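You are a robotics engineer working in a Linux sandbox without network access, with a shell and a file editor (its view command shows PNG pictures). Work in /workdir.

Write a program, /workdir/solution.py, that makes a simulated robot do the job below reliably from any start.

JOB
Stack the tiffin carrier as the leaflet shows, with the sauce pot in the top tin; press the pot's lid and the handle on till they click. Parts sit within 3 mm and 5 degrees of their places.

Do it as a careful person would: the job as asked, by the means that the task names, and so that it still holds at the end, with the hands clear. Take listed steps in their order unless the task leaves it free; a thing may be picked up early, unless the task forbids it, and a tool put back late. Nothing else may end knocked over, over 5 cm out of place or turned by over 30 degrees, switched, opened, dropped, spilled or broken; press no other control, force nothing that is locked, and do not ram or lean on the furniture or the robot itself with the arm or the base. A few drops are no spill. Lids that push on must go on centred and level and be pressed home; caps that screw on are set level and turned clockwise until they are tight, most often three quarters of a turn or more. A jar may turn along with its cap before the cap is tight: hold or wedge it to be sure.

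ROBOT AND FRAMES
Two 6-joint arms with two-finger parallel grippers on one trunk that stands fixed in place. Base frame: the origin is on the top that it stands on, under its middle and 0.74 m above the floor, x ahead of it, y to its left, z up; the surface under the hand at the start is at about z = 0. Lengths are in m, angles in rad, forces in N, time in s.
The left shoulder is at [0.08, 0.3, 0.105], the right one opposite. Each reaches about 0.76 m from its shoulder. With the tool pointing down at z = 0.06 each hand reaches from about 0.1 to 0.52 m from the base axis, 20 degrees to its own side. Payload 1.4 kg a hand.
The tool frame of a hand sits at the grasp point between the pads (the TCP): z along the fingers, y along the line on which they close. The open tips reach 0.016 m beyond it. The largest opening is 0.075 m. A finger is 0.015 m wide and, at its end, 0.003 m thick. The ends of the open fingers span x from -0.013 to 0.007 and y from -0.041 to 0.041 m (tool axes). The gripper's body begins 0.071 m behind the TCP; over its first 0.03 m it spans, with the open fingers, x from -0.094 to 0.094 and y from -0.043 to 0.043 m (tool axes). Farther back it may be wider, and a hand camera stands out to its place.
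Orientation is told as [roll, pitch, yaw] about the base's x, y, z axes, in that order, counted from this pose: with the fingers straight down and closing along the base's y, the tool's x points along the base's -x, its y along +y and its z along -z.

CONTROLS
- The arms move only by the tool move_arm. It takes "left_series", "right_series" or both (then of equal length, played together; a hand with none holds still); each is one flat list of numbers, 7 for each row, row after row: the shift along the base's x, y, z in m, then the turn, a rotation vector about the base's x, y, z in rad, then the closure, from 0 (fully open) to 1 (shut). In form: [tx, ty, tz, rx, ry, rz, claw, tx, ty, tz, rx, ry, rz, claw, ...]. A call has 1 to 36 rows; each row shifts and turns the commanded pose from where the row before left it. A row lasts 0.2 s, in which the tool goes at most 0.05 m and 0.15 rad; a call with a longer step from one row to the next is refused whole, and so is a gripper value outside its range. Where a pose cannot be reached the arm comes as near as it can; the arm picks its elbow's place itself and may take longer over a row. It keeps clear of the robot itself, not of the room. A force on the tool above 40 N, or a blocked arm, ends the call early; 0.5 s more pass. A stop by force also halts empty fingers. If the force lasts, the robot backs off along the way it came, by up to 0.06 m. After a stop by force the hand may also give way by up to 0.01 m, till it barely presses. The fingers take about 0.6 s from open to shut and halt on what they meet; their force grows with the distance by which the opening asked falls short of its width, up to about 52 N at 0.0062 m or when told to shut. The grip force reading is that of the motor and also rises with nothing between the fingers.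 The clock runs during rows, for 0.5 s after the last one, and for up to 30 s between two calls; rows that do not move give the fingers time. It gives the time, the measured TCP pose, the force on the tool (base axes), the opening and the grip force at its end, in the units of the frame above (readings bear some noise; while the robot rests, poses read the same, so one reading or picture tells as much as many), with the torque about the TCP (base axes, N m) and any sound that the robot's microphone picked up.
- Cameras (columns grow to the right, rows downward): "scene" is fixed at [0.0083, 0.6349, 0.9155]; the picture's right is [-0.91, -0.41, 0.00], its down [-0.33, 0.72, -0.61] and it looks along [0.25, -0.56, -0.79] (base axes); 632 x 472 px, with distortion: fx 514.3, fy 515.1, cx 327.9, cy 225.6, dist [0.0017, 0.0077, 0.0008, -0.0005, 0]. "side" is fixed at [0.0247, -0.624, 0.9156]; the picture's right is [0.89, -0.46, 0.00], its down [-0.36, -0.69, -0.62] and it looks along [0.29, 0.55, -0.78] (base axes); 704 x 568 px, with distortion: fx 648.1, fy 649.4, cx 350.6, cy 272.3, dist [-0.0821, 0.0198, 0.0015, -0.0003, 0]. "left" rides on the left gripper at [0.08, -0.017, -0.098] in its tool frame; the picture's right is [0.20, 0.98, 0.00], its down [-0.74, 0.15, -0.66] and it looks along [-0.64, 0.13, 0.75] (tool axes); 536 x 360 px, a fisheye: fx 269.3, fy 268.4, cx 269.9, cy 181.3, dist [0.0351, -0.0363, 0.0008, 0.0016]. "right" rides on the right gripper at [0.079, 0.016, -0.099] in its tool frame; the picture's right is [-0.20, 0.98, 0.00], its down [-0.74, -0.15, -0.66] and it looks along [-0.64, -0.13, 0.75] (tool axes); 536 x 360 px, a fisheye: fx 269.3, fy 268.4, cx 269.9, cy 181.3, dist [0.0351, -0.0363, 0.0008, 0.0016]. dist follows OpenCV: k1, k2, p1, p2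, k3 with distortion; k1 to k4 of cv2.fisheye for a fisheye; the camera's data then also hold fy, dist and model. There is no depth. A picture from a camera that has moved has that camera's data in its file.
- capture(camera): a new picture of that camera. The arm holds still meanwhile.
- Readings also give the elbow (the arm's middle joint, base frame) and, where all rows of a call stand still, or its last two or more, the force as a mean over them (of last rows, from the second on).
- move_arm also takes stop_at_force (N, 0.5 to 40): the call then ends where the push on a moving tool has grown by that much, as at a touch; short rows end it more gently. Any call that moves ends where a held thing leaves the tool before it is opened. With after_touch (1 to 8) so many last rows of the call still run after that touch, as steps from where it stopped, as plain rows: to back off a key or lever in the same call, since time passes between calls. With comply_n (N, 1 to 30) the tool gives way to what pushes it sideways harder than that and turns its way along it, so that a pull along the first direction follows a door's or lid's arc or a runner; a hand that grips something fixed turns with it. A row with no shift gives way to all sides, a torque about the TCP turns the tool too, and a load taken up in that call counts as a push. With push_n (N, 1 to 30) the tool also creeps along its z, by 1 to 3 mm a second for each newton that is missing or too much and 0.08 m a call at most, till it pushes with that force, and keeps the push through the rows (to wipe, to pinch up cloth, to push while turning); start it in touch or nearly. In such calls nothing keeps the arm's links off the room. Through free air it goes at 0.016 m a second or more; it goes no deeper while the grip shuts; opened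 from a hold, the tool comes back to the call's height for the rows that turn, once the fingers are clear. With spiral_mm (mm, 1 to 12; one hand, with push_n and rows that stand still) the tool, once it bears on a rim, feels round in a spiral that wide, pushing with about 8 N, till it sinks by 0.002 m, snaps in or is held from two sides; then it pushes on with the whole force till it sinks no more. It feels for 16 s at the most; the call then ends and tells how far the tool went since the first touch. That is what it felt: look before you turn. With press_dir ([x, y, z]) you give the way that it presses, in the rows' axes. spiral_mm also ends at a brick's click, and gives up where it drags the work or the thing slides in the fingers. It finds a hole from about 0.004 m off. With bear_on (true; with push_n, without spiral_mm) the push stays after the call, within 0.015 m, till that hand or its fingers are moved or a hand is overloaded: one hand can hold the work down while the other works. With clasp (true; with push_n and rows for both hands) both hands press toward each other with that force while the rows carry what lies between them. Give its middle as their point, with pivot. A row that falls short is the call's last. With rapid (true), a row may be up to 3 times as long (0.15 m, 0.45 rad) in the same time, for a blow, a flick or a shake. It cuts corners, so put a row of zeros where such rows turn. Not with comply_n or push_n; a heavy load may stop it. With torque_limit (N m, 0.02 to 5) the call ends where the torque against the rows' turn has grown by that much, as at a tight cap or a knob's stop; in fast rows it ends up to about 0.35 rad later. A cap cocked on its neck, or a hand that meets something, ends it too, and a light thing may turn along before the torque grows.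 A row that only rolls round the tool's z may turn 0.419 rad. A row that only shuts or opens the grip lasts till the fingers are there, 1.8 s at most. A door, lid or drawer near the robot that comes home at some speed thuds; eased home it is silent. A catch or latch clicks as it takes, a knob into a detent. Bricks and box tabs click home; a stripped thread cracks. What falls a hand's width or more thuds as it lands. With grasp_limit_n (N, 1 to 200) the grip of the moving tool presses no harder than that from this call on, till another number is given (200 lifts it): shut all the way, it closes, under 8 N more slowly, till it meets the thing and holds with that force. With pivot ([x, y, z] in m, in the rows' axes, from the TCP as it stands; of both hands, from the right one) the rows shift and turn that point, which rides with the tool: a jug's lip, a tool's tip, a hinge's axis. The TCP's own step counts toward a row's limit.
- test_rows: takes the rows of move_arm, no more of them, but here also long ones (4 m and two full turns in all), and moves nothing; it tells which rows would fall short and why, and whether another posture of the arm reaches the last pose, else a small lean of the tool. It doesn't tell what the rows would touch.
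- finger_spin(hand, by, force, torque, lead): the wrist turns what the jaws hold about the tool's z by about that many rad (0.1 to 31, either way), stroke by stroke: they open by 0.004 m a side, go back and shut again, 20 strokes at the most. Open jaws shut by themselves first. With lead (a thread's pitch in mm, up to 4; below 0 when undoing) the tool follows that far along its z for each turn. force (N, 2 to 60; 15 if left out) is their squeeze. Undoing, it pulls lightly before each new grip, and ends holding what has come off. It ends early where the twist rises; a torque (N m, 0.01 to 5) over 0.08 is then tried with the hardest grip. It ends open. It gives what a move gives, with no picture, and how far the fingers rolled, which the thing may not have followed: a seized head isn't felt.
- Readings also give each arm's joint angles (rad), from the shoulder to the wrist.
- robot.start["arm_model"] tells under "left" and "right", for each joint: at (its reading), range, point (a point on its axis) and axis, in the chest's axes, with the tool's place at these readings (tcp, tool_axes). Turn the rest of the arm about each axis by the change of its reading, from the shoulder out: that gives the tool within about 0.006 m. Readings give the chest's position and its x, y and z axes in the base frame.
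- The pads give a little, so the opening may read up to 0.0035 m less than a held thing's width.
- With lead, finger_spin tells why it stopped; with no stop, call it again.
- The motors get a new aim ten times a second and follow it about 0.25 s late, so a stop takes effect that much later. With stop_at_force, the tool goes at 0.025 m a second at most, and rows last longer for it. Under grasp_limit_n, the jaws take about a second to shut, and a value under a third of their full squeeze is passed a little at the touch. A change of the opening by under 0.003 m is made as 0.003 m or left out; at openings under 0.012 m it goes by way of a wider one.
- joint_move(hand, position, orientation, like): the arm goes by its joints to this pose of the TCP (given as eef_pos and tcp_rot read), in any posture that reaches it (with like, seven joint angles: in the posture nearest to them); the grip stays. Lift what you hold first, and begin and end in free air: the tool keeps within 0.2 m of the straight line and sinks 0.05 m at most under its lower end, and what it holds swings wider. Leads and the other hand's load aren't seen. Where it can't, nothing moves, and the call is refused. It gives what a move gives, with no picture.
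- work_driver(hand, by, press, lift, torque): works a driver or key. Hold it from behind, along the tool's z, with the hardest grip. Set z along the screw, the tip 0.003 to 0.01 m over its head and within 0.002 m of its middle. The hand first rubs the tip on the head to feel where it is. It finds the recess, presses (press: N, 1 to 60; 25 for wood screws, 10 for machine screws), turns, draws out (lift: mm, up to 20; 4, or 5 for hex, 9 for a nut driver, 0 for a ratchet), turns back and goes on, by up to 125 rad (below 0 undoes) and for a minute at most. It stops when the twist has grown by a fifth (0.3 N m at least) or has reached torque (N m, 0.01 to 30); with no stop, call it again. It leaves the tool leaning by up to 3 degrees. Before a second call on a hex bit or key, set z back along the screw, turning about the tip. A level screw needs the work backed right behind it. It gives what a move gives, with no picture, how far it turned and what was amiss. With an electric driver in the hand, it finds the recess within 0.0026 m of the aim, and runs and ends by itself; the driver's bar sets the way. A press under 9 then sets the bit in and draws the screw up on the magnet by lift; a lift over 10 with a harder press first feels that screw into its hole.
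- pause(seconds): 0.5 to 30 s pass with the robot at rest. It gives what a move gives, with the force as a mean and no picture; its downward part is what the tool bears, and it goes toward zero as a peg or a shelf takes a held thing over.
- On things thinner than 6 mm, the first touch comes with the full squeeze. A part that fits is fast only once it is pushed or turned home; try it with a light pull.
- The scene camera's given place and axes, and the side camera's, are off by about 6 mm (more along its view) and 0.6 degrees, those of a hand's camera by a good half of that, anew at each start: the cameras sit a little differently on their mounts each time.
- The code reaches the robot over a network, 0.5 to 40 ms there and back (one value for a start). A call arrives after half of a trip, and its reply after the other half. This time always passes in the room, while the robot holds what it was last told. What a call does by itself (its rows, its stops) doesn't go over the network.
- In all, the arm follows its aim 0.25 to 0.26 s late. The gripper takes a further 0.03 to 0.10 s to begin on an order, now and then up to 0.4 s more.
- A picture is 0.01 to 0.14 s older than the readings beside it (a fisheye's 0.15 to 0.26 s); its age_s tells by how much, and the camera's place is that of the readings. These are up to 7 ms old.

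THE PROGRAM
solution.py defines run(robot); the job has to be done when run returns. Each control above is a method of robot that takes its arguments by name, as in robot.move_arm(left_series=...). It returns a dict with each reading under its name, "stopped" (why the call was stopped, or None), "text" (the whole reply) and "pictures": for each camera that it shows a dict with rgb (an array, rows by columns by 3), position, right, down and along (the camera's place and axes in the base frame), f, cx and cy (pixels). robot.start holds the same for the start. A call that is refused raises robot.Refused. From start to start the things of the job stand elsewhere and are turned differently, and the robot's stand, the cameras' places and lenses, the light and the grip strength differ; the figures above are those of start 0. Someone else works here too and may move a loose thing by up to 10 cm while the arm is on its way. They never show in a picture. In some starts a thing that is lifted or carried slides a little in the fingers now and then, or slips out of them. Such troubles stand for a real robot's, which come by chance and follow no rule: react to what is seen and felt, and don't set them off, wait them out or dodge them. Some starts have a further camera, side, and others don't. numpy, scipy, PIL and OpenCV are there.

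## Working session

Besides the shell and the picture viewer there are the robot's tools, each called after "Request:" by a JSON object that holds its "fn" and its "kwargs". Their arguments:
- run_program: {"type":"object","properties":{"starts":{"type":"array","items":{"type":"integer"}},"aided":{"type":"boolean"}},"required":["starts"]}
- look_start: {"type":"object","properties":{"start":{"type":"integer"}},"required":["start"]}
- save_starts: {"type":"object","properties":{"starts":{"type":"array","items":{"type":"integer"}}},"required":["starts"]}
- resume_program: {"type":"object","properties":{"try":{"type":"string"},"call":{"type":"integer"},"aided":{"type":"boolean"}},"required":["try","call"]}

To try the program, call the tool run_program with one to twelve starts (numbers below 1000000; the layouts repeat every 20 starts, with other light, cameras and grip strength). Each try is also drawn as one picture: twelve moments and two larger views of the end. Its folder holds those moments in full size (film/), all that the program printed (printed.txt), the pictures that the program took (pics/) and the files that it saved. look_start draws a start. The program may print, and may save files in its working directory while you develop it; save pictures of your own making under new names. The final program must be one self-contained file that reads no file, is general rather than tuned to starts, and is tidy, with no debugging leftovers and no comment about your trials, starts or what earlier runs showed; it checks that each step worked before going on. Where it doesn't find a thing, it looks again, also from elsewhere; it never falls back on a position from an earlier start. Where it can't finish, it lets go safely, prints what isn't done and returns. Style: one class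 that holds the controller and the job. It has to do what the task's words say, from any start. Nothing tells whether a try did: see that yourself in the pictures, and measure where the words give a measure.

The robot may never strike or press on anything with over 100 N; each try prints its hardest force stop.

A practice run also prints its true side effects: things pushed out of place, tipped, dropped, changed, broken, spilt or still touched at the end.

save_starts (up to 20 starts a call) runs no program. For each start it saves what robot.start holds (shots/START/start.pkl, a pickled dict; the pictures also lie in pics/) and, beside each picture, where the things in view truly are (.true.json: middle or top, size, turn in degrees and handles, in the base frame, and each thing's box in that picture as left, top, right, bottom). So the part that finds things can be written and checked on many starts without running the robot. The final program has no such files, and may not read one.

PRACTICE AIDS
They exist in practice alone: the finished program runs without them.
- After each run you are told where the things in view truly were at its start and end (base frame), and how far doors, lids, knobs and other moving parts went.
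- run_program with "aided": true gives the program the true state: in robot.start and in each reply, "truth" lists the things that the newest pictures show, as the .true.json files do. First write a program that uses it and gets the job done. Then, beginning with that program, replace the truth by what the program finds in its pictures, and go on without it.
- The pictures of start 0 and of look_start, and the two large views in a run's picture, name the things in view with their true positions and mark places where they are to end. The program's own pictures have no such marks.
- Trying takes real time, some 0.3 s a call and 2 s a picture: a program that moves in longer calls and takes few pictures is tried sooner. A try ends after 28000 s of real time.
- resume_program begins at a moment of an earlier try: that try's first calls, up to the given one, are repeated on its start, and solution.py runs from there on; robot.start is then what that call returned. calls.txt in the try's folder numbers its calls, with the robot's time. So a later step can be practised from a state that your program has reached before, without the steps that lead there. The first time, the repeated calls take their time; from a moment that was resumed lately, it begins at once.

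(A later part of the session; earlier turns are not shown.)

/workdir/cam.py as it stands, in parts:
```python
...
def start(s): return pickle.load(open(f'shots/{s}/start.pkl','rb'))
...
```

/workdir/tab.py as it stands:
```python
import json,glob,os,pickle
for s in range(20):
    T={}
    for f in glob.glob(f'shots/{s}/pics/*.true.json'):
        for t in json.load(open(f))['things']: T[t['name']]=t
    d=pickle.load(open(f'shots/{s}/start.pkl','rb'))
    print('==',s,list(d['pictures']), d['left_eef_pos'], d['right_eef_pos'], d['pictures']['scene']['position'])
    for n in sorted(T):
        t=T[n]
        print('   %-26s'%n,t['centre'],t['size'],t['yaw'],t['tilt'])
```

```bash
cd /workdir && cat src/c_find.py src/d_plan.py otest.py
```

```text
    # ------------------------------------------------------------ finding things

    def resting_poses(self, name):
        """The ways a part can lie on the top, about the spot where its colour or disc is."""
        if name == 'handle':
            lying = shift([0, -48 * MM, 13 * MM]) @ spin('x', -95 * DEG)
            return [(np.eye(4), np.pi), (lying, 2 * np.pi)]
        return [(np.eye(4), SHAPES[name].get('turn', 0))]

    def likely_spots(self, view, name, rest, count):
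        """Places on the top where the picture hints at the part, the best first."""
        pitch = 4 * MM
        xs, ys = np.arange(0.08, 0.68, pitch), np.arange(-0.58, 0.66, pitch)
        grid = np.stack(np.meshgrid(xs, ys, [BOARD], indexing='ij'), -1)[:, :, 0]
        camera = self.camera(view['camera'])
        shape = SHAPES[name]
        if name == 'frame':
            score = np.zeros(grid.shape[:2])
            rim = circle(32)
            for out in rim:
                uv, ahead = [pixels(view, placed(inv(camera), grid + 0.056 * out + 3 * MM * UP + way))
                             for way in (0, 1e-4 * np.cross(UP, out))]
                way = np.round(np.arctan2(*np.moveaxis(ahead - uv, -1, 0)[::-1]) * 8 / np.pi).astype(int) + 4
                inside = in_picture(view, uv)
                u, v = np.moveaxis(np.where(inside[..., None], uv + 0.5, 0).astype(int), -1, 0)
                score += inside * self.edge_map(view, 'any', 2)[way % 16, v, u] / len(rim)
            least = 0.1
        else:
            towards = unit((camera[:3, 3] - grid) * [1, 1, 0])
            middle = placed(rest, shape['patch']).mean(0)
            spots = grid + towards * (middle[0] if name in TINS else 0) + middle[2] * UP
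            hits = self.painted(view, shape['paint'], pixels(view, placed(inv(camera), spots)))
            size = {'cover': 22, 'pot': 8}.get(name, 12) * MM
            score, least = cv2.GaussianBlur(hits.astype(np.float32), (0, 0), size / pitch), 0.15
        for other in self.known():
            if other not in (name, 'leaflet') and other not in self.holder and other != 'frame':
                keep_off = 0.05 if other in TINS + ('cover',) else 0.02
                score[np.linalg.norm((grid - self.part(other)[:3, 3])[..., :2], axis=2) < keep_off] = 0
        found = []
        while len(found) < count and score.max() > least:
            found.append(grid[np.unravel_index(score.argmax(), score.shape)])
            score[np.linalg.norm(grid - found[-1], axis=2) < 0.035] = 0
        return found

    def camera_doubt(self, camera, name, T):
        """How unsure the camera's own pose leaves a part that is truly at T."""
        kept = dict(self.value), self.cov.copy(), dict(self.index)
        self.believe(name, T, np.zeros((6, 6)))
        slope = self.linearise(camera, name)[1]
        cov = slope @ self.cov @ slope.T
        self.value, self.cov, self.index = kept
        return cov

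    def best_turn(self, view, name, T, which, span, blur, about=np.eye(4)):
        """Turns a part about the z axis of another frame in it till its edges match best."""
        options = T @ about @ spin('z', np.arange(0, span, 5 * DEG)) @ inv(about)
        scores = []
        for option in options:
            seen = self.samples(view, name, option, which)
            scores.append(self.edge_score(view, seen, option[None], blur)[0] if len(seen['points']) else 0)
        return options[np.argmax(scores)], np.array(scores)

    def fit_at(self, view, name, spot, rest, span):
        """Fits a part that lies near a spot of the top, turned any way."""
        back = inv(self.camera(view['camera']))
        lying = rest[2, 2] < 0.5
        tilt = {'pot': 10, 'lid': 9, 'frame': 0.5}.get(name, 4)
        unsure = self.camera_doubt(view['camera'], name, shift(spot) @ rest)
        T, wide = back @ shift(spot) @ rest, unsure + spread(9, 9 if lying else 2, tilt, 8 if name == 'handle' else 1)
        near = spread(1.5, 1.5, 2, 4)
        if 'body' in SHAPES[name]:
            T = self.align(view, name, T, wide, 'body')
            fit = self.refine(view, name, T, wide, 'body')
            if fit is None or fit['support'] < 0.5:
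                return None
            T = fit['pose']
            if name == 'frame':
                T = back @ shift((inv(back) @ T)[:3, 3])
                T = self.best_turn(view, name, T, 'edges', span, 4)[0]
                near = near + unsure
            else:
                T = self.best_turn(view, name, T, 'marks', span, 1)[0]
            T = self.align(view, name, T, near, 'edges')
        elif name == 'handle':
            T = self.best_turn(view, name, T, 'edges', span, 4, inv(rest))[0]
            T = self.align(view, name, T, wide + spread(0, 0, 3, 0), 'edges')
        else:
            T = self.align(view, name, T, wide, 'edges')
        return self.refine(view, name, T, wide + near)

    def detect(self, view, name, near=None):
        """Looks for a part anywhere in a picture, or within 0.16 m of a point."""
        fits = []
        for rest, span in self.resting_poses(name):
            for spot in self.likely_spots(view, name, rest, 3):
                if near is None or np.linalg.norm((spot - near)[:2]) < 0.16:
                    fit = self.fit_at(view, name, spot, rest, span)
                    if self.convincing(view, name, fit) and fit['share'] > 0.4 and fit['support'] > 0.68:
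                        fits.append(fit)
        if not fits:
            return None
        fit = max(fits, key=lambda f: f['support'] + 0.1 * f['share'])
        self.adopt(view, name, fit)
        return fit

    def adopt(self, view, name, fit):
        """Starts the belief about a part that lies on the top from one fit."""
        T = self.camera(view['camera']) @ fit['pose']
        self.believe(name, T, spread(40, 40, 15, 15))
        if name != 'handle':
            level = shift(T[:3, 3] * [1, 1, 0] + UP * (5 * MM if name == 'leaflet' else BOARD)) @ spin('z', yaw_of(T))
            height, tilt = {'frame': (0.3, 0.1), 'leaflet': (2, 0.5)}.get(name, (4, 10))
            self.fuse(None, name, level, np.diag([0, 0, 1 / (height * MM), 1 / (tilt * DEG), 1 / (tilt * DEG), 0])[2:5])
        self.fuse(view['camera'], name, fit['measured'], fit['weight'])

    def detect_leaflet(self, view):
        """Looks for the leaflet's stand, which the arms have to keep off, behind the frame."""
        back, frame = inv(self.camera(view['camera'])), self.part('frame')[:3, 3]
        fits = []
        for dx, dy in itertools.product((0.11, 0.16), (-0.08, 0, 0.08)):
            T = shift([frame[0] + dx, frame[1] + dy, 5 * MM])
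            wide = self.camera_doubt(view['camera'], 'leaflet', T) + spread(22, 2, 0.5, 4)
            fit = self.refine(view, 'leaflet', self.align(view, 'leaflet', back @ T, wide, 'edges'), wide)
            if self.convincing(view, 'leaflet', fit) and fit['share'] > 0.45 and fit['support'] > 0.75:
                fits.append(fit)
        if fits:
            self.adopt(view, 'leaflet', max(fits, key=lambda f: f['support']))
        return bool(fits)

    # ------------------------------------------------------------ planning

    def arm_balls(self, hand, q, gap=None):
        """Balls (x, y, z, radius) that cover an arm, the gripper's first."""
        gap = self.opening[hand] if gap is None else gap
        links = self.root_error(hand) @ np.array(arm_links(hand, q + self.value[hand, 'joints']))
        groups = zip(links[[3, 0, 1, 2]], [hand_balls(hand, gap)] + LINK_BALLS)
        return np.concatenate([np.concatenate([placed(T, b[:, :3]), np.broadcast_to(
            b[:, 3:], T.shape[:-2] + (len(b), 1))], -1) for T, b in groups], -2)

    def settle(self): pass
import sys,pickle,time,types
from job import *
import job
from PIL import Image
NAMES={'green':'green tiffin tin','yellow':'yellow tiffin tin','blue':'blue tiffin tin','pink':'pink tiffin tin','pot':'white sauce pot','lid':'red pot lid','cover':'cream tiffin cover','handle':'tiffin handle','frame':'tiffin frame','leaflet':'tiffin carrier leaflet'}
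MID={'pot':13.5,'lid':8,'cover':14,'handle':28.5,'frame':104.5}
def err(J,n,truth):
    t=[t for t in truth if t['name']==NAMES[n]]
    if not t: return '?'
    t=t[0]; T=J.part(n); c=placed(T,np.array([[96.5,0,128] if n=='leaflet' else [0,0,MID.get(n,22.5)]])*MM)[0]
    e=((c-t['centre'])*1e3).round(1); y=(yaw_of(T)/DEG-t['yaw']+90+(90 if n=='leaflet' else 0))%180-90
    return '%s%s t%.0f/%d'%(e,' y%.1f'%y if 'turn' in SHAPES[n] else '',tilt_of(T)/DEG,t['tilt'])
def overlay(J,view,S=2,names=None):
    im=cv2.resize(view['rgb'],None,fx=S,fy=S,interpolation=cv2.INTER_CUBIC)
    for n in names or J.known():
        T=inv(J.camera(view['camera']))@J.part(n); s=J.samples(view,n,T)
        for u in pixels(view,placed(T,s['points'])):
            x,y=((u+.5)*S).astype(int); im[max(y-1,0):y+1,max(x-1,0):x+1]=(0,255,0) if n!='green' else (255,0,255)
    return im
def grid(ims,cols,out):
    h=max(i.shape[0] for i in ims); w=max(i.shape[1] for i in ims); rows=(len(ims)+cols-1)//cols
    M=np.zeros((rows*h,cols*w,3),np.uint8)
    for k,i in enumerate(ims): M[k//cols*h:k//cols*h+i.shape[0],k%cols*w:k%cols*w+i.shape[1]]=i
    Image.fromarray(M).save(out)
if __name__=='__main__':
    run=sys.argv[1]; st=pickle.load(open('shots/%s/start.pkl'%run.split('start')[1],'rb')); L=pickle.load(open(run+'/log.pkl','rb'))
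    J=TiffinJob(types.SimpleNamespace(start=st)); ims=[]
    for i in eval(sys.argv[2]):
        l=L[i]; t0=time.time(); J.reading=l['r']
        if l['cam'] in SIDE: J.age_play(l['cam'],1)
        v=J.prepare(l['cam'],l['pic']); out=[]
        for n in J.known():
            f=J.track(v,n)
            if f: out.append('%s %.2f/%.0f'%(n[:2],f['support'],f['surprise']))
            elif f is False: out.append(n[:2]+' FAIL')
        for n in SHAPES:
            if n not in J.value and n!='leaflet':
                f=J.detect(v,n)
                if f: out.append('NEW %s %.2f %s'%(n,f['support'],err(J,n,l['truth'])))
        if 'frame' in J.value and 'leaflet' not in J.value and J.detect_leaflet(v): out.append('NEW leaflet')
        print(i,'%.1fs'%(time.time()-t0),'; '.join(out)); ims.append(overlay(J,v,1))
    for n in J.known(): print(n,err(J,n,l['truth']))
    grid(ims[:9],3,'v/a.png')
```

View /workdir/start0/pics/000_side.png

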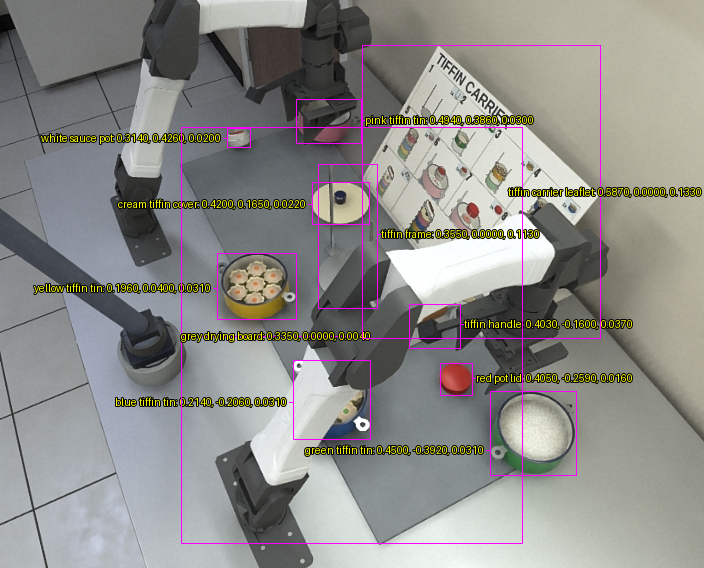

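```bash
cd /workdir && python3 tab.py; ls runs runs/006_start15 shots/0 shots/0/pics; ls v | head -80; cat mont.py crop.py
```

```text
== 0 ['scene', 'right', 'left', 'side'] [0.3974, 0.2967, 0.1129] [0.3982, -0.2969, 0.1196] [0.0083 0.6349 0.9155]
   blue tiffin tin            [0.214, -0.206, 0.031] [0.155, 0.111, 0.045] 107.0 0
   cream tiffin cover         [0.42, 0.165, 0.022] [0.11, 0.11, 0.028] -90.0 0
   delivery label             [0.245, -0.65, 0.075] [0.076, 0.114, 0.0] -90.0 0
   green tiffin tin           [0.45, -0.392, 0.031] [0.155, 0.111, 0.045] 4.0 0
   grey drying board          [0.335, 0.0, 0.004] [0.84, 0.31, 0.008] -90.0 0
   label feeder               [0.271, -0.65, 0.038] [0.12, 0.118, 0.075] -90.0 0
   pink tiffin tin            [0.494, 0.386, 0.03] [0.155, 0.111, 0.045] -26.0 10
   red pot lid                [0.405, -0.259, 0.016] [0.049, 0.049, 0.016] 136.0 0
   tiffin carrier leaflet     [0.587, 0.0, 0.133] [0.42, 0.193, 0.265] -90.0 0
   tiffin frame               [0.355, 0.0, 0.113] [0.156, 0.112, 0.209] -90.0 0
   tiffin handle              [0.403, -0.16, 0.037] [0.155, 0.026, 0.057] 0.0 0
   white sauce pot            [0.314, 0.426, 0.02] [0.045, 0.045, 0.027] 136.0 23
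   yellow tiffin tin          [0.196, 0.04, 0.031] [0.155, 0.111, 0.045] 124.0 0
== 1 ['scene', 'right', 'left', 'side'] [0.3968, 0.2974, 0.1167] [0.3981, -0.2972, 0.1205] [-0.0985  0.4777  0.9672]
   blue tiffin tin            [0.24, 0.084, 0.031] [0.155, 0.111, 0.045] -1.0 0
   cream tiffin cover         [0.47, 0.265, 0.022] [0.11, 0.11, 0.028] -90.0 0
   delivery label             [0.295, -0.55, 0.075] [0.076, 0.114, 0.0] -90.0 0
   green tiffin tin           [0.352, -0.288, 0.031] [0.155, 0.111, 0.045] 81.0 0
   grey drying board          [0.385, 0.1, 0.004] [0.84, 0.31, 0.008] -90.0 0
   label feeder               [0.321, -0.55, 0.038] [0.12, 0.118, 0.075] -90.0 0
   pink tiffin tin            [0.508, 0.47, 0.031] [0.155, 0.111, 0.045] -147.0 0
   prawn dumpling pack        [0.125, -0.565, 0.02] [0.12, 0.055, 0.04] -87.0 0
   red pot lid                [0.321, -0.161, 0.016] [0.049, 0.049, 0.016] -176.0 0
   tiffin carrier leaflet     [0.641, 0.028, 0.133] [0.42, 0.193, 0.265] -91.0 0
   tiffin frame               [0.405, 0.1, 0.113] [0.156, 0.112, 0.209] -90.0 0
   tiffin handle              [0.359, -0.07, 0.019] [0.155, 0.026, 0.057] -33.0 95
   white sauce pot            [0.351, 0.516, 0.022] [0.045, 0.045, 0.027] 63.0 0
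   yellow tiffin tin          [0.252, 0.303, 0.031] [0.155, 0.111, 0.045] 58.0 0
== 2 ['scene', 'right', 'left', 'side'] [0.3988, 0.297, 0.1186] [0.3978, -0.2972, 0.1214] [-0.2363 -0.6617  1.242 ]
   blue tiffin tin            [0.234, -0.11, 0.031] [0.155, 0.111, 0.045] 167.0 0
   cream tiffin cover         [0.47, 0.165, 0.022] [0.11, 0.11, 0.028] -90.0 0
   delivery label             [0.295, -0.65, 0.075] [0.076, 0.114, 0.0] -90.0 0
   green tiffin tin           [0.534, -0.379, 0.031] [0.155, 0.111, 0.045] -179.0 0
   grey drying board          [0.385, 0.0, 0.004] [0.84, 0.31, 0.008] -90.0 0
   label feeder               [0.321, -0.65, 0.038] [0.12, 0.118, 0.075] -90.0 0
   pink tiffin tin            [0.409, 0.354, 0.031] [0.155, 0.111, 0.045] 2.0 0
   red pot lid                [0.345, -0.286, 0.016] [0.049, 0.049, 0.016] -118.0 0
   tiffin carrier leaflet     [0.637, 0.0, 0.133] [0.42, 0.193, 0.265] -90.0 0
   tiffin frame               [0.405, 0.0, 0.113] [0.156, 0.112, 0.209] -90.0 0
   tiffin handle              [0.453, -0.16, 0.037] [0.155, 0.026, 0.057] 0.0 0
   white sauce pot            [0.36, 0.244, 0.022] [0.045, 0.045, 0.027] -32.0 0
   yellow tiffin tin          [0.244, 0.064, 0.031] [0.155, 0.111, 0.045] 98.0 0
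== 3 ['scene', 'right', 'left', 'side'] [0.3968, 0.297, 0.1137] [0.398, -0.2968, 0.1209] [-0.4965 -0.687   1.0082]
   blue tiffin tin            [0.235, 0.016, 0.031] [0.155, 0.111, 0.045] 176.0 0
   cream tiffin cover         [0.47, 0.265, 0.022] [0.11, 0.11, 0.028] -90.0 0
   delivery label             [0.295, -0.55, 0.075] [0.076, 0.114, 0.0] -90.0 0
   green tiffin tin           [0.505, -0.291, 0.031] [0.155, 0.111, 0.045] -145.0 0
   grey drying board          [0.385, 0.1, 0.004] [0.84, 0.31, 0.008] -90.0 0
   label feeder               [0.321, -0.55, 0.038] [0.12, 0.118, 0.075] -90.0 0
   pink tiffin tin            [0.449, 0.455, 0.031] [0.155, 0.111, 0.045] 29.0 0
   prawn dumpling pack        [0.125, -0.565, 0.02] [0.12, 0.055, 0.04] -87.0 0
   red pot lid                [0.338, -0.248, 0.016] [0.049, 0.049, 0.016] -47.0 0
   tiffin carrier leaflet     [0.637, 0.1, 0.133] [0.42, 0.193, 0.265] -90.0 0
   tiffin frame               [0.405, 0.1, 0.113] [0.156, 0.112, 0.209] -90.0 0
   tiffin handle              [0.432, -0.053, 0.019] [0.155, 0.026, 0.057] -126.0 95
   white sauce pot            [0.312, 0.352, 0.022] [0.045, 0.045, 0.027] 28.0 0
   yellow tiffin tin          [0.213, 0.218, 0.029] [0.155, 0.111, 0.045] 76.0 7
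== 4 ['scene', 'right', 'left', 'side'] [0.397, 0.2973, 0.1164] [0.3969, -0.2967, 0.1216] [-0.3843 -0.828   1.5178]
   blue tiffin tin            [0.249, -0.113, 0.031] [0.155, 0.111, 0.045] -168.0 0
   cream tiffin cover         [0.47, 0.265, 0.022] [0.11, 0.11, 0.028] -90.0 0
   delivery label             [0.295, -0.55, 0.075] [0.076, 0.114, 0.0] -90.0 0
   green tiffin tin           [0.552, -0.273, 0.029] [0.155, 0.111, 0.045] -8.0 8
   grey drying board          [0.385, 0.1, 0.004] [0.84, 0.31, 0.008] -90.0 0
   label feeder               [0.321, -0.55, 0.038] [0.12, 0.118, 0.075] -90.0 0
   pink tiffin tin            [0.342, 0.499, 0.031] [0.155, 0.111, 0.045] 37.0 0
   prawn dumpling pack        [0.125, -0.565, 0.02] [0.12, 0.055, 0.04] -87.0 0
   red pot lid                [0.321, -0.259, 0.016] [0.049, 0.049, 0.016] -55.0 0
   tiffin carrier leaflet     [0.637, 0.1, 0.133] [0.42, 0.193, 0.265] -90.0 0
   tiffin frame               [0.405, 0.1, 0.113] [0.156, 0.112, 0.209] -90.0 0
   tiffin handle              [0.453, -0.06, 0.037] [0.155, 0.026, 0.057] 0.0 0
   white sauce pot            [0.338, 0.363, 0.022] [0.045, 0.045, 0.027] -58.0 0
   yellow tiffin tin          [0.202, 0.294, 0.028] [0.155, 0.111, 0.045] -119.0 6
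== 5 ['scene', 'right', 'left', 'side'] [0.3988, 0.2978, 0.1197] [0.3962, -0.2973, 0.1226] [-0.6759 -1.0409  1.1978]
   blue tiffin tin            [0.221, -0.17, 0.029] [0.155, 0.111, 0.045] 139.0 8
   cream tiffin cover         [0.47, 0.165, 0.022] [0.11, 0.11, 0.028] -90.0 0
   delivery label             [0.295, -0.65, 0.075] [0.076, 0.114, 0.0] -90.0 0
   drive roller               [0.465, 0.281, -0.315] [0.03, 0.03, 0.239] 0.0 90
   green tiffin tin           [0.501, -0.319, 0.031] [0.155, 0.111, 0.045] -31.0 0
   grey drying board          [0.385, 0.0, 0.004] [0.84, 0.31, 0.008] -90.0 0
   idler roller               [0.395, 0.292, -0.315] [0.03, 0.03, 0.217] 0.0 90
   label feeder               [0.321, -0.65, 0.038] [0.12, 0.118, 0.075] -90.0 0
   pink tiffin tin            [0.505, 0.427, 0.03] [0.155, 0.111, 0.045] 47.0 9
   red pot lid                [0.336, -0.375, 0.016] [0.049, 0.049, 0.016] -164.0 0
   tiffin carrier leaflet     [0.637, 0.0, 0.133] [0.42, 0.193, 0.265] -90.0 0
   tiffin frame               [0.405, 0.0, 0.113] [0.156, 0.112, 0.209] -90.0 0
   tiffin handle              [0.453, -0.16, 0.037] [0.155, 0.026, 0.057] 0.0 0
   white sauce pot            [0.317, 0.397, 0.022] [0.045, 0.045, 0.027] -36.0 0
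   yellow tiffin tin          [0.263, 0.19, 0.031] [0.155, 0.111, 0.045] -39.0 0
== 6 ['scene', 'right', 'left', 'side'] [0.3971, 0.2971, 0.1041] [0.3978, -0.2973, 0.1205] [-0.1299  0.5685  0.9998]
   blue tiffin tin            [0.215, -0.006, 0.029] [0.155, 0.111, 0.045] 86.0 8
   cream tiffin cover         [0.47, 0.265, 0.022] [0.11, 0.11, 0.028] -90.0 0
   delivery label             [0.295, -0.55, 0.075] [0.076, 0.114, 0.0] -90.0 0
   green tiffin tin           [0.555, -0.246, 0.029] [0.155, 0.111, 0.045] 86.0 8
   grey drying board          [0.385, 0.1, 0.004] [0.84, 0.31, 0.008] -90.0 0
   label feeder               [0.321, -0.55, 0.038] [0.12, 0.118, 0.075] -90.0 0
   pink tiffin tin            [0.473, 0.508, 0.031] [0.155, 0.111, 0.045] 179.0 0
   prawn dumpling pack        [0.125, -0.565, 0.02] [0.12, 0.055, 0.04] -87.0 0
   red pot lid                [0.402, -0.235, 0.016] [0.049, 0.049, 0.016] -58.0 0
   tiffin carrier leaflet     [0.637, 0.1, 0.133] [0.42, 0.193, 0.265] -90.0 0
   tiffin frame               [0.405, 0.1, 0.113] [0.156, 0.112, 0.209] -90.0 0
   tiffin handle              [0.403, -0.108, 0.019] [0.155, 0.026, 0.057] -72.0 95
   white sauce pot            [0.494, 0.374, 0.022] [0.045, 0.045, 0.027] 140.0 0
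   yellow tiffin tin          [0.233, 0.283, 0.031] [0.155, 0.111, 0.045] -175.0 0
== 7 ['scene', 'right', 'left', 'side'] [0.3979, 0.297, 0.1128] [0.3981, -0.2969, 0.1195] [-0.085  -0.6889  1.2279]
   blue tiffin tin            [0.218, -0.119, 0.029] [0.155, 0.111, 0.045] -66.0 8
   cream tiffin cover         [0.47, 0.265, 0.022] [0.11, 0.11, 0.028] -90.0 0
   delivery label             [0.295, -0.55, 0.075] [0.076, 0.114, 0.0] -90.0 0
   green tiffin tin           [0.526, -0.255, 0.031] [0.155, 0.111, 0.045] -161.0 0
   grey drying board          [0.385, 0.1, 0.004] [0.84, 0.31, 0.008] -90.0 0
   label feeder               [0.321, -0.55, 0.038] [0.12, 0.118, 0.075] -90.0 0
   pink tiffin tin            [0.488, 0.441, 0.031] [0.155, 0.111, 0.045] 150.0 0
   prawn dumpling pack        [0.125, -0.565, 0.02] [0.12, 0.055, 0.04] -87.0 0
   red pot lid                [0.338, -0.288, 0.016] [0.049, 0.049, 0.016] 25.0 0
   tiffin carrier leaflet     [0.644, 0.099, 0.133] [0.42, 0.193, 0.265] -90.0 0
   tiffin frame               [0.405, 0.1, 0.113] [0.156, 0.112, 0.209] -90.0 0
   tiffin handle              [0.453, -0.06, 0.037] [0.155, 0.026, 0.057] 0.0 0
   white sauce pot            [0.33, 0.485, 0.022] [0.045, 0.045, 0.027] -103.0 0
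   yellow tiffin tin          [0.263, 0.319, 0.031] [0.155, 0.111, 0.045] 110.0 0
== 8 ['scene', 'right', 'left', 'side'] [0.396, 0.2966, 0.1133] [0.3975, -0.2971, 0.1201] [-0.1393 -0.3702  1.0244]
   blue tiffin tin            [0.219, -0.094, 0.031] [0.155, 0.111, 0.045] 81.0 0
   cream tiffin cover         [0.42, 0.215, 0.022] [0.11, 0.11, 0.028] -90.0 0
   delivery label             [0.245, -0.6, 0.075] [0.076, 0.114, 0.0] -90.0 0
   green tiffin tin           [0.452, -0.335, 0.031] [0.155, 0.111, 0.045] 88.0 0
   grey drying board          [0.335, 0.05, 0.004] [0.84, 0.31, 0.008] -90.0 0
   label feeder               [0.271, -0.6, 0.038] [0.12, 0.118, 0.075] -90.0 0
   pink tiffin tin            [0.439, 0.459, 0.031] [0.155, 0.111, 0.045] -119.0 0
   red pot lid                [0.281, -0.341, 0.016] [0.049, 0.049, 0.016] -54.0 0
   tiffin carrier leaflet     [0.587, 0.05, 0.133] [0.42, 0.193, 0.265] -90.0 0
   tiffin frame               [0.355, 0.05, 0.113] [0.156, 0.112, 0.209] -90.0 0
   tiffin handle              [0.395, -0.161, 0.019] [0.155, 0.026, 0.057] -80.0 95
   white sauce pot            [0.263, 0.428, 0.022] [0.045, 0.045, 0.027] -141.0 0
   yellow tiffin tin          [0.205, 0.19, 0.031] [0.155, 0.111, 0.045] 97.0 0
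== 9 ['scene', 'right', 'left', 'side'] [0.3988, 0.2972, 0.1193] [0.3973, -0.297, 0.1214] [-0.2828 -0.6576  1.1546]
   blue tiffin tin            [0.235, -0.01, 0.031] [0.155, 0.111, 0.045] 112.0 0
   cream tiffin cover         [0.47, 0.165, 0.022] [0.11, 0.11, 0.028] -90.0 0
   delivery label             [0.295, -0.65, 0.075] [0.076, 0.114, 0.0] -90.0 0
   green tiffin tin           [0.439, -0.364, 0.031] [0.155, 0.111, 0.045] 175.0 0
   grey drying board          [0.385, 0.0, 0.004] [0.84, 0.31, 0.008] -90.0 0
   label feeder               [0.321, -0.65, 0.038] [0.12, 0.118, 0.075] -90.0 0
   pink tiffin tin            [0.512, 0.308, 0.031] [0.155, 0.111, 0.045] 17.0 0
   red pot lid                [0.311, -0.336, 0.016] [0.049, 0.049, 0.016] -89.0 0
   tiffin carrier leaflet     [0.637, 0.0, 0.133] [0.42, 0.193, 0.265] -90.0 0
   tiffin frame               [0.405, 0.0, 0.113] [0.156, 0.112, 0.209] -90.0 0
   tiffin handle              [0.324, -0.22, 0.019] [0.155, 0.026, 0.057] -71.0 95
   white sauce pot            [0.335, 0.392, 0.022] [0.045, 0.045, 0.027] -74.0 0
   yellow tiffin tin          [0.21, 0.206, 0.028] [0.155, 0.111, 0.045] -97.0 7
== 10 ['scene', 'right', 'left', 'side'] [0.3974, 0.297, 0.1139] [0.3984, -0.297, 0.1204] [-0.1399  0.7648  1.2385]
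   blue tiffin tin            [0.225, -0.151, 0.03] [0.155, 0.111, 0.045] 24.0 9
   cream tiffin cover         [0.451, 0.261, 0.022] [0.11, 0.11, 0.028] 91.0 0
   delivery label             [0.295, -0.6, 0.075] [0.076, 0.114, 0.0] -90.0 0
   green tiffin tin           [0.442, -0.238, 0.031] [0.155, 0.111, 0.045] 93.0 0
   grey drying board          [0.385, 0.05, 0.004] [0.84, 0.31, 0.008] -90.0 0
   label feeder               [0.321, -0.6, 0.038] [0.12, 0.118, 0.075] -90.0 0
   pink tiffin tin            [0.499, 0.452, 0.031] [0.155, 0.111, 0.045] -123.0 0
   prawn dumpling pack        [0.125, -0.615, 0.02] [0.12, 0.055, 0.04] -87.0 0
   red pot lid                [0.553, -0.212, 0.013] [0.049, 0.049, 0.016] -41.0 13
   tiffin carrier leaflet     [0.637, 0.05, 0.133] [0.42, 0.193, 0.265] -90.0 0
   tiffin frame               [0.405, 0.05, 0.113] [0.156, 0.112, 0.209] -90.0 0
   tiffin handle              [0.453, -0.11, 0.037] [0.155, 0.026, 0.057] 0.0 0
   white sauce pot            [0.335, 0.4, 0.022] [0.045, 0.045, 0.027] -90.0 0
   yellow tiffin tin          [0.267, 0.267, 0.031] [0.155, 0.111, 0.045] -23.0 0
== 11 ['scene', 'right', 'left', 'side'] [0.3987, 0.2974, 0.1157] [0.3975, -0.2968, 0.1214] [-0.365   0.7963  0.9885]
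   blue tiffin tin            [0.22, -0.138, 0.031] [0.155, 0.111, 0.045] 18.0 0
   cream tiffin cover         [0.42, 0.215, 0.022] [0.11, 0.11, 0.028] -90.0 0
   delivery label             [0.245, -0.6, 0.075] [0.076, 0.114, 0.0] -90.0 0
   green tiffin tin           [0.405, -0.23, 0.031] [0.155, 0.111, 0.045] 104.0 0
   grey drying board          [0.335, 0.05, 0.004] [0.84, 0.31, 0.008] -90.0 0
   label feeder               [0.271, -0.6, 0.038] [0.12, 0.118, 0.075] -90.0 0
   pink tiffin tin            [0.496, 0.398, 0.03] [0.155, 0.111, 0.045] 30.0 9
   red pot lid                [0.31, -0.374, 0.015] [0.049, 0.049, 0.016] 4.0 18
   tiffin carrier leaflet     [0.59, 0.052, 0.133] [0.42, 0.193, 0.265] -90.0 0
   tiffin frame               [0.355, 0.05, 0.113] [0.156, 0.112, 0.209] -90.0 0
   tiffin handle              [0.403, -0.11, 0.037] [0.155, 0.026, 0.057] 0.0 0
   white sauce pot            [0.346, 0.37, 0.022] [0.045, 0.045, 0.027] -135.0 0
   yellow tiffin tin          [0.188, 0.176, 0.031] [0.155, 0.111, 0.045] -3.0 0
== 12 ['scene', 'right', 'left', 'side'] [0.3993, 0.2989, 0.117] [0.3978, -0.297, 0.1192] [-0.2959 -0.5736  1.2105]
   blue tiffin tin            [0.21, -0.125, 0.031] [0.155, 0.111, 0.045] 126.0 0
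   cream tiffin cover         [0.393, 0.264, 0.022] [0.11, 0.11, 0.028] 7.0 0
   delivery label             [0.245, -0.55, 0.075] [0.076, 0.114, 0.0] -90.0 0
   green tiffin tin           [0.46, -0.249, 0.031] [0.155, 0.111, 0.045] 23.0 0
   grey drying board          [0.335, 0.1, 0.004] [0.84, 0.31, 0.008] -90.0 0
   label feeder               [0.271, -0.55, 0.038] [0.12, 0.118, 0.075] -90.0 0
   pink tiffin tin            [0.389, 0.45, 0.031] [0.155, 0.111, 0.045] -98.0 0
   prawn dumpling pack        [0.075, -0.565, 0.02] [0.12, 0.055, 0.04] -87.0 0
   red pot lid                [0.265, -0.304, 0.016] [0.049, 0.049, 0.016] -137.0 0
   tiffin carrier leaflet     [0.587, 0.1, 0.133] [0.42, 0.193, 0.265] -90.0 0
   tiffin frame               [0.355, 0.1, 0.113] [0.156, 0.112, 0.209] -90.0 0
   tiffin handle              [0.403, -0.06, 0.037] [0.155, 0.026, 0.057] 0.0 0
   white sauce pot            [0.276, 0.493, 0.022] [0.045, 0.045, 0.027] -41.0 0
   yellow tiffin tin          [0.159, 0.154, 0.028] [0.155, 0.111, 0.045] -101.0 7
== 13 ['scene', 'right', 'left', 'side'] [0.398, 0.2968, 0.1131] [0.3984, -0.2974, 0.12] [-0.071  -0.4628  0.9943]
   blue tiffin tin            [0.239, -0.031, 0.031] [0.155, 0.111, 0.045] 46.0 0
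   cream tiffin cover         [0.457, 0.215, 0.022] [0.11, 0.11, 0.028] 1.0 0
   delivery label             [0.295, -0.6, 0.075] [0.076, 0.114, 0.0] -90.0 0
   green tiffin tin           [0.528, -0.313, 0.031] [0.155, 0.111, 0.045] -141.0 0
   grey drying board          [0.385, 0.05, 0.004] [0.84, 0.31, 0.008] -90.0 0
   label feeder               [0.321, -0.6, 0.038] [0.12, 0.118, 0.075] -90.0 0
   pink tiffin tin            [0.532, 0.441, 0.031] [0.155, 0.111, 0.045] 85.0 0
   prawn dumpling pack        [0.125, -0.615, 0.02] [0.12, 0.055, 0.04] -87.0 0
   red pot lid                [0.341, -0.341, 0.016] [0.049, 0.049, 0.016] -166.0 0
   tiffin carrier leaflet     [0.637, 0.05, 0.133] [0.42, 0.193, 0.265] -90.0 0
   tiffin frame               [0.405, 0.05, 0.113] [0.156, 0.112, 0.209] -90.0 0
   tiffin handle              [0.453, -0.11, 0.037] [0.155, 0.026, 0.057] 0.0 0
   white sauce pot            [0.351, 0.482, 0.019] [0.045, 0.045, 0.027] 78.0 17
   yellow tiffin tin          [0.254, 0.253, 0.031] [0.155, 0.111, 0.045] 31.0 0
== 14 ['scene', 'right', 'left', 'side'] [0.3971, 0.2971, 0.1135] [0.3976, -0.2971, 0.1204] [-0.2735 -0.6587  0.7774]
   blue tiffin tin            [0.235, -0.11, 0.031] [0.155, 0.111, 0.045] 49.0 0
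   cream tiffin cover         [0.47, 0.165, 0.022] [0.11, 0.11, 0.028] -90.0 0
   delivery label             [0.295, -0.65, 0.075] [0.076, 0.114, 0.0] -90.0 0
   green tiffin tin           [0.505, -0.409, 0.031] [0.155, 0.111, 0.045] 57.0 0
   grey drying board          [0.385, 0.0, 0.004] [0.84, 0.31, 0.008] -90.0 0
   label feeder               [0.321, -0.65, 0.038] [0.12, 0.118, 0.075] -90.0 0
   pink tiffin tin            [0.486, 0.332, 0.031] [0.155, 0.111, 0.045] 126.0 0
   red pot lid                [0.351, -0.423, 0.015] [0.049, 0.049, 0.016] -16.0 19
   tiffin carrier leaflet     [0.637, 0.0, 0.133] [0.42, 0.193, 0.265] -90.0 0
   tiffin frame               [0.405, 0.0, 0.113] [0.156, 0.112, 0.209] -90.0 0
   tiffin handle              [0.413, -0.182, 0.019] [0.155, 0.026, 0.057] -56.0 95
   white sauce pot            [0.334, 0.389, 0.022] [0.045, 0.045, 0.027] -172.0 0
   yellow tiffin tin          [0.249, 0.218, 0.031] [0.155, 0.111, 0.045] 44.0 0
== 15 ['scene', 'right', 'left', 'side'] [0.3986, 0.2971, 0.1108] [0.3981, -0.2968, 0.1198] [-0.2237  0.741   1.1251]
   blue tiffin tin            [0.235, -0.118, 0.031] [0.155, 0.111, 0.045] -50.0 0
   cream tiffin cover         [0.439, 0.167, 0.022] [0.11, 0.11, 0.028] -16.0 0
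   delivery label             [0.295, -0.65, 0.075] [0.076, 0.114, 0.0] -90.0 0
   green tiffin tin           [0.453, -0.316, 0.031] [0.155, 0.111, 0.045] 83.0 0
   grey drying board          [0.385, 0.0, 0.004] [0.84, 0.31, 0.008] -90.0 0
   label feeder               [0.321, -0.65, 0.038] [0.12, 0.118, 0.075] -90.0 0
   pink tiffin tin            [0.519, 0.347, 0.031] [0.155, 0.111, 0.045] 147.0 0
   red pot lid                [0.315, -0.339, 0.016] [0.049, 0.049, 0.016] 90.0 0
   tiffin carrier leaflet     [0.637, 0.0, 0.133] [0.42, 0.193, 0.265] -90.0 0
   tiffin frame               [0.405, 0.0, 0.113] [0.156, 0.112, 0.209] -90.0 0
   tiffin handle              [0.453, -0.16, 0.037] [0.155, 0.026, 0.057] 0.0 0
   white sauce pot            [0.339, 0.386, 0.022] [0.045, 0.045, 0.027] 47.0 0
   yellow tiffin tin          [0.236, 0.198, 0.031] [0.155, 0.111, 0.045] -113.0 0
== 16 ['scene', 'right', 'left', 'side'] [0.3966, 0.2968, 0.1136] [0.3981, -0.2966, 0.1204] [-0.3476 -0.8927  1.5552]
   blue tiffin tin            [0.222, -0.036, 0.03] [0.155, 0.111, 0.045] 159.0 9
   cream tiffin cover         [0.47, 0.165, 0.022] [0.11, 0.11, 0.028] -90.0 0
   delivery label             [0.295, -0.65, 0.075] [0.076, 0.114, 0.0] -90.0 0
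   green tiffin tin           [0.531, -0.345, 0.031] [0.155, 0.111, 0.045] -146.0 0
   grey drying board          [0.385, 0.0, 0.004] [0.84, 0.31, 0.008] -90.0 0
   label feeder               [0.321, -0.65, 0.038] [0.12, 0.118, 0.075] -90.0 0
   pink tiffin tin            [0.538, 0.327, 0.031] [0.155, 0.111, 0.045] -36.0 0
   red pot lid                [0.378, -0.276, 0.016] [0.049, 0.049, 0.016] -164.0 0
   tiffin carrier leaflet     [0.637, 0.0, 0.133] [0.42, 0.193, 0.265] -90.0 0
   tiffin frame               [0.405, 0.0, 0.113] [0.156, 0.112, 0.209] -90.0 0
   tiffin handle              [0.5, -0.085, 0.019] [0.155, 0.026, 0.057] 93.0 95
   white sauce pot            [0.359, 0.358, 0.022] [0.045, 0.045, 0.027] 29.0 0
   yellow tiffin tin          [0.222, 0.219, 0.03] [0.155, 0.111, 0.045] -39.0 9
== 17 ['scene', 'right', 'left', 'side'] [0.3976, 0.297, 0.1133] [0.3982, -0.297, 0.1202] [-0.4763 -0.8613  0.8146]
   blue tiffin tin            [0.222, -0.14, 0.03] [0.155, 0.111, 0.045] 79.0 9
   cream tiffin cover         [0.47, 0.165, 0.022] [0.11, 0.11, 0.028] -90.0 0
   delivery label             [0.295, -0.65, 0.075] [0.076, 0.114, 0.0] -90.0 0
   green tiffin tin           [0.485, -0.315, 0.031] [0.155, 0.111, 0.045] -173.0 0
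   grey drying board          [0.385, 0.0, 0.004] [0.84, 0.31, 0.008] -90.0 0
   label feeder               [0.321, -0.65, 0.038] [0.12, 0.118, 0.075] -90.0 0
   pink tiffin tin            [0.47, 0.383, 0.031] [0.155, 0.111, 0.045] 162.0 0
   red pot lid                [0.315, -0.412, 0.016] [0.049, 0.049, 0.016] -74.0 0
   tiffin carrier leaflet     [0.639, 0.012, 0.133] [0.42, 0.193, 0.265] -90.0 0
   tiffin frame               [0.405, 0.0, 0.113] [0.156, 0.112, 0.209] -90.0 0
   tiffin handle              [0.374, -0.153, 0.019] [0.155, 0.026, 0.057] -149.0 95
   white sauce pot            [0.318, 0.328, 0.022] [0.045, 0.045, 0.027] 150.0 0
   yellow tiffin tin          [0.3, 0.2, 0.031] [0.155, 0.111, 0.045] -95.0 0
== 18 ['scene', 'right', 'left', 'side'] [0.3972, 0.2971, 0.1037] [0.3984, -0.2969, 0.1205] [-0.2896 -0.8087  1.0946]
   blue tiffin tin            [0.243, -0.044, 0.031] [0.155, 0.111, 0.045] -19.0 0
   cream tiffin cover         [0.47, 0.215, 0.022] [0.11, 0.11, 0.028] -90.0 0
   delivery label             [0.295, -0.6, 0.075] [0.076, 0.114, 0.0] -90.0 0
   green tiffin tin           [0.546, -0.344, 0.03] [0.155, 0.111, 0.045] -148.0 9
   grey drying board          [0.385, 0.05, 0.004] [0.84, 0.31, 0.008] -90.0 0
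   label feeder               [0.321, -0.6, 0.038] [0.12, 0.118, 0.075] -90.0 0
   pink tiffin tin            [0.517, 0.388, 0.031] [0.155, 0.111, 0.045] -6.0 0
   prawn dumpling pack        [0.125, -0.615, 0.02] [0.12, 0.055, 0.04] -87.0 0
   red pot lid                [0.315, -0.308, 0.016] [0.049, 0.049, 0.016] -55.0 0
   tiffin carrier leaflet     [0.637, 0.05, 0.133] [0.42, 0.193, 0.265] -90.0 0
   tiffin frame               [0.405, 0.05, 0.113] [0.156, 0.112, 0.209] -90.0 0
   tiffin handle              [0.453, -0.11, 0.037] [0.155, 0.026, 0.057] 0.0 0
   white sauce pot            [0.358, 0.382, 0.022] [0.045, 0.045, 0.027] -148.0 0
   yellow tiffin tin          [0.21, 0.246, 0.028] [0.155, 0.111, 0.045] 12.0 7
== 19 ['scene', 'right', 'left', 'side'] [0.3976, 0.2971, 0.1093] [0.398, -0.2969, 0.1184] [-0.1612 -0.5304  0.8156]
   blue tiffin tin            [0.212, -0.039, 0.028] [0.155, 0.111, 0.045] 94.0 7
   cream tiffin cover         [0.47, 0.265, 0.022] [0.11, 0.11, 0.028] -90.0 0
   delivery label             [0.295, -0.55, 0.075] [0.076, 0.114, 0.0] -90.0 0
   green tiffin tin           [0.507, -0.254, 0.031] [0.155, 0.111, 0.045] -4.0 0
   grey drying board          [0.385, 0.1, 0.004] [0.84, 0.31, 0.008] -90.0 0
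   label feeder               [0.321, -0.55, 0.038] [0.12, 0.118, 0.075] -90.0 0
   pink tiffin tin            [0.478, 0.494, 0.031] [0.155, 0.111, 0.045] 142.0 0
   prawn dumpling pack        [0.125, -0.565, 0.02] [0.12, 0.055, 0.04] -87.0 0
   red pot lid                [0.342, -0.314, 0.016] [0.049, 0.049, 0.016] -3.0 0
   tiffin carrier leaflet     [0.637, 0.1, 0.133] [0.42, 0.193, 0.265] -90.0 0
   tiffin frame               [0.405, 0.1, 0.113] [0.156, 0.112, 0.209] -90.0 0
   tiffin handle              [0.423, -0.088, 0.019] [0.155, 0.026, 0.057] 111.0 95
   white sauce pot            [0.331, 0.482, 0.022] [0.045, 0.045, 0.027] 141.0 0
   yellow tiffin tin          [0.219, 0.296, 0.029] [0.155, 0.111, 0.045] 157.0 8
runs:
002_start0
003_start1
004_start2
005_start2
006_start15
006_start8

runs/006_start15:
calls.txt
cams.pkl
film
film.png
log.pkl
pics
printed.txt
solution.py

shots/0:
pics
start.pkl

shots/0/pics:
000_left.json
000_left.png
000_left.true.json
000_right.json
000_right.png
000_right.true.json
000_scene.json
000_scene.png
000_scene.true.json
000_side.json
000_side.png
000_side.true.json
a.png
b.png
c.png
c15.txt
c8.txt
leaf0.png
leaf1.png
o1
o2
import sys
from PIL import Image, ImageDraw
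def mont(files,out,cols,w,h):
    rows=(len(files)+cols-1)//cols
    M=Image.new('RGB',(cols*w,rows*h))
    for i,f in enumerate(files):
        im=Image.open(f).convert('RGB'); s=min(w/im.width,h/im.height)
        im=im.resize((int(im.width*s),int(im.height*s)),Image.LANCZOS)
        ImageDraw.Draw(im).text((3,3),'/'.join(f.split('/')[-3:]),fill=(255,255,0))
        M.paste(im,((i%cols)*w,(i//cols)*h))
    M.save(out)
if __name__=='__main__':
    mont(sys.argv[5:],sys.argv[1],int(sys.argv[2]),int(sys.argv[3]),int(sys.argv[4]))
import sys
from PIL import Image
def crops(items,out,cols,S):
    rows=(len(items)+cols-1)//cols; M=Image.new('RGB',(cols*S,rows*S))
    for i,(f,x,y,r) in enumerate(items):
        M.paste(Image.open(f).convert('RGB').crop((x-r,y-r,x+r,y+r)).resize((S,S),Image.BICUBIC),((i%cols)*S,(i//cols)*S))
    M.save(out)
```

```bash
cd /workdir && grep -il "reach" runs/*/printed.txt; grep -i -m3 "reach" runs/*/printed.txt | cut -c1-700 | head -8; head -c 1500 runs/005_start2/printed.txt; echo; head -5 runs/005_start2/calls.txt | cut -c1-300; python3 - <<'E'
import pickle
s=pickle.load(open('shots/0/start.pkl','rb')); print(s.keys()); print(s['text'][:1500])
E
cat runs/005_start2/solution.py | tail -40
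```

```text
runs/002_start0/printed.txt
runs/002_start0/printed.txt:right hand out of reach, approached as far as the arm can: row 1 (row 1: joint 4 at its end (1 is at the shoulder); short by 0.015 m and 0.0 rad)
runs/002_start0/printed.txt:dict_keys(['stopped', 'text', 'time', 'left_eef_pos', 'left_tcp_rot', 'left_force', 'left_torque', 'left_finger_gap', 'left_finger_force', 'left_joint angles', 'left_elbow', 'right_eef_pos', 'right_tcp_rot', 'right_force', 'right_torque', 'right_finger_gap', 'right_finger_force', 'right_joint angles', 'right_elbow', 'right hand out of reach, approached as far as the arm can', "right joints allow a turn about the tool's z of", 'chest position', 'chest axes', 'truth', 'pictures'])
runs/002_start0/printed.txt:{'stopped': None, 'text': 'right hand would fall short: row 1 (row 1: joint 4 at its end (1 is at the shoulder); short by 0.414 m and 0.0 rad; no clear posture reaches the last pose from here)', 'right hand would fall short': 'row 1 (row 1: joint 4 at its end (1 is at the shoulder); short by 0.414 m and 0.0 rad; no clear posture reaches the last pose from here)', 'truth': [{'name': 'green tiffin tin', 'centre': [0.45, -0.392, 0.031], 'size': [0.155, 0.111, 0.045], 'yaw': 4.0, 'tilt': 0, 'foot_top_z': [0.008, 0.053], 'handles': [[0.453, -0.445, 0.046]]}, {'name': 'yellow tiffin tin', 'centre': [0.196, 0.04, 0.031], 'size': [0.155, 0.111, 0.045], 'yaw': 124.0, 'tilt
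left err [ 1.3 -1.3 -1. ] [ 0.1  0.1 -0. ] [-0.005  0.003  0.    -0.001 -0.005 -0.003] [-0.9, -1.4, -0.4]
right err [-0.8  0.5 -2.9] [ 0.2  0.4 -0.2] [ 0.    -0.003  0.014 -0.003  0.     0.007] [0.2, 0.2, -0.1]
left err [ 0.9  0.1 -4. ] [-0.1  0.7 -0. ] [ 0.002  0.001  0.005  0.006  0.002 -0.002] [-0.2, 0.3, -1.1]
right err [-0.6 -1.9  3.4] [ 0.2  0.2 -0.2] [ 0.     0.012 -0.036  0.022  0.004  0.004] [0.2, -0.9, -1.0]
left err [-1.3  0.5  0.1] [-0.   0.  -0.1] [ 0.003 -0.005  0.005  0.001  0.005 -0.002] [-0.4, 0.5, -0.1]
left err [ 0.4 -0.8 -0.7] [-0.1 -0.1 -0.2] [-0.002 -0.003  0.008 -0.006  0.002 -0.001] [-0.3, 0.5, -0.3]
left err [  5.5  -3.8 -25.6] [ 3.6  4.2 -1.3] [-0.002  0.007  0.024  0.043  0.019  0.064] [-1.6, -0.1, -5.1]
left err [-0.2 -0.1 -0. ] [-0.6  0.  -0.2] [ 0.003  0.001 -0.002  0.002  0.005 -0.01 ] [0.4, 0.1, 0.6]
left err [2.  0.4 0.3] [-0.2 -0.1 -0. ] [-0.     0.007 -0.006 -0.003 -0.    -0.003] [-0.8, 0.7, 0.7]
left err [  8.3   2.  -16.2] [1.3 2.7 0.7] [-0.     0.014  0.01   0.022 -0.014  0.024] [0.3, -0.2, 0.6]

1 2.0 s move_arm
2 3.9 s move_arm
3 6.0 s move_arm
4 6.7 s move_arm
5 7.5 s move_arm
dict_keys(['stopped', 'text', 'time', 'left_eef_pos', 'left_tcp_rot', 'left_force', 'left_torque', 'left_finger_gap', 'left_finger_force', 'left_joint angles', 'left_elbow', 'right_eef_pos', 'right_tcp_rot', 'right_force', 'right_torque', 'right_finger_gap', 'right_finger_force', 'right_joint angles', 'right_elbow', 'chest position', 'chest axes', 'pictures', 'arm_model'])
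time: 0.0
left_eef_pos: [0.3974, 0.2967, 0.1129]
left_tcp_rot: [-0.003, 0.023, 0.0]
left_force: [-0.3, 0.0, 0.3]
left_torque: [-0.02, 0.01, 0.04]
left_finger_gap: 0.075
left_finger_force: 0.1
left_joint angles: [0.007, 0.45, 0.0, 1.325, 1.391, 1.567, 0.007]
left_elbow: [0.1951, 0.299, 0.343]
right_eef_pos: [0.3982, -0.2969, 0.1196]
right_tcp_rot: [0.004, 0.03, 0.002]
right_force: [0.1, 0.4, -0.4]
right_torque: [0.03, -0.01, 0.01]
right_finger_gap: 0.075
right_finger_force: 0.0
right_joint angles: [0.007, 0.463, 0.0, 1.281, 1.429, 1.567, 0.005]
right_elbow: [0.198, -0.2992, 0.3409]
chest position: [-0.0002, 0.0001, 0.105]
chest axes: [[1.0, 0.0, 0.0], [0.0, 1.0, 0.0], [0.0, 0.0, 1.0]]
        p,R=s.pose(h); print(h,'err',(1000*(p-P[-1][0])).round(1),np.degrees(Rot.from_matrix(R@P[-1][1].T).as_rotvec()).round(1),(s.q(h)-q1).round(3),s.r[h+'_force'])
    def line(s,h,p1,R1,step=0.02,**kw):
        p0,R0_=s.cmd[h]; w=Rot.from_matrix(R1@R0_.T).as_rotvec()
        n=int(max(np.linalg.norm(p1-p0)/step,np.linalg.norm(w)/0.1))+1
        s.rows(h,[(p0+(p1-p0)*t,Rot.from_rotvec(w*t).as_matrix()@R0_) for t in np.linspace(0,1,n+1)[1:]],**kw)
    def grip(s,h,gap,**kw):
        s.claw[h]=float(np.clip(1-gap/0.075,0,1)); s.rows(h,[s.cmd[h]],**kw)
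    def snap(s,cam,tag=''):
        r=s.robot.capture(camera=cam); c=r['pictures'][cam]
        s.log.append(dict(tag=tag,cam=cam,pic=c,truth=r.get('truth'),r={k:v for k,v in s.r.items() if k not in('pictures','text')}))
        pickle.dump(s.log,open('log.pkl','wb')); return c
def hand_pts(p,R):
    P=np.array([[0,.04,.016],[0,-.04,.016],[-.094,.045,-.071],[-.094,-.045,-.071],[.1,0.02,-.085],[.1,-0.02,-.085],[0,.06,-.07],[0,-.06,-.07],[-.044,0,-.14],[-.044,0,-.2],[0,0.04,-.03],[0,-0.04,-.03],[0.04,0,-.11]])
    return p+P@R.T
def view(h,target,eye,ok,up=(0,-0.35)):
    best=None
    d=np.array(target)-eye; d/=np.linalg.norm(d)
    c=np.array([up[0],up[1],1.]); c/=np.linalg.norm(c)
    M=Rot.align_vectors([d],[c])[0].as_matrix()
    for a in np.linspace(0,2*np.pi,48,endpoint=False):
        R=Rot.from_rotvec(d*a).as_matrix()@M@CAMR[h].T; p=eye-R@CAMP[h]
        q=ik(h,p,R); m=margin(q)
        if m>0.05 and ok(hand_pts(p,R)):
            sc=min(m,0.3)-0.1*abs(q[4])-0.1*abs(q[5])
            if best is None or sc>best[0]: best=(sc,q)
    return None if best is None else best[1]
def run(robot):
    b=B(robot)
    HOME={h:np.array([0,0.0,1.1,1.3,0,0.]) for h in SIDE}
    for h in SIDE: b.joints(h,HOME[h])
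    b.joints('left',np.array([0,-0.1,1.1,0.57,0,0.]))
    for g in (0.075,0.04,0.02,0.0):
        b.grip('left',g); b.grip('right',g); b.snap('left','gap'); b.snap('right','gap')
    b.grip('right',0.075)
    p,R=b.pose('left'); t=p+R@[-0.044,0,-0.09]
    q=view('right',t,t+[0,-0.27,0],lambda P:True,up=(0,-0.4)); b.joints('right',q)
    for g in (0.075,0.0):
        b.grip('left',g)
        for roll in (0,1.57,-1.57):
            b.joints('left',np.array([0,-0.1,1.1,0.57,0,roll])); b.snap('right','hand')
```

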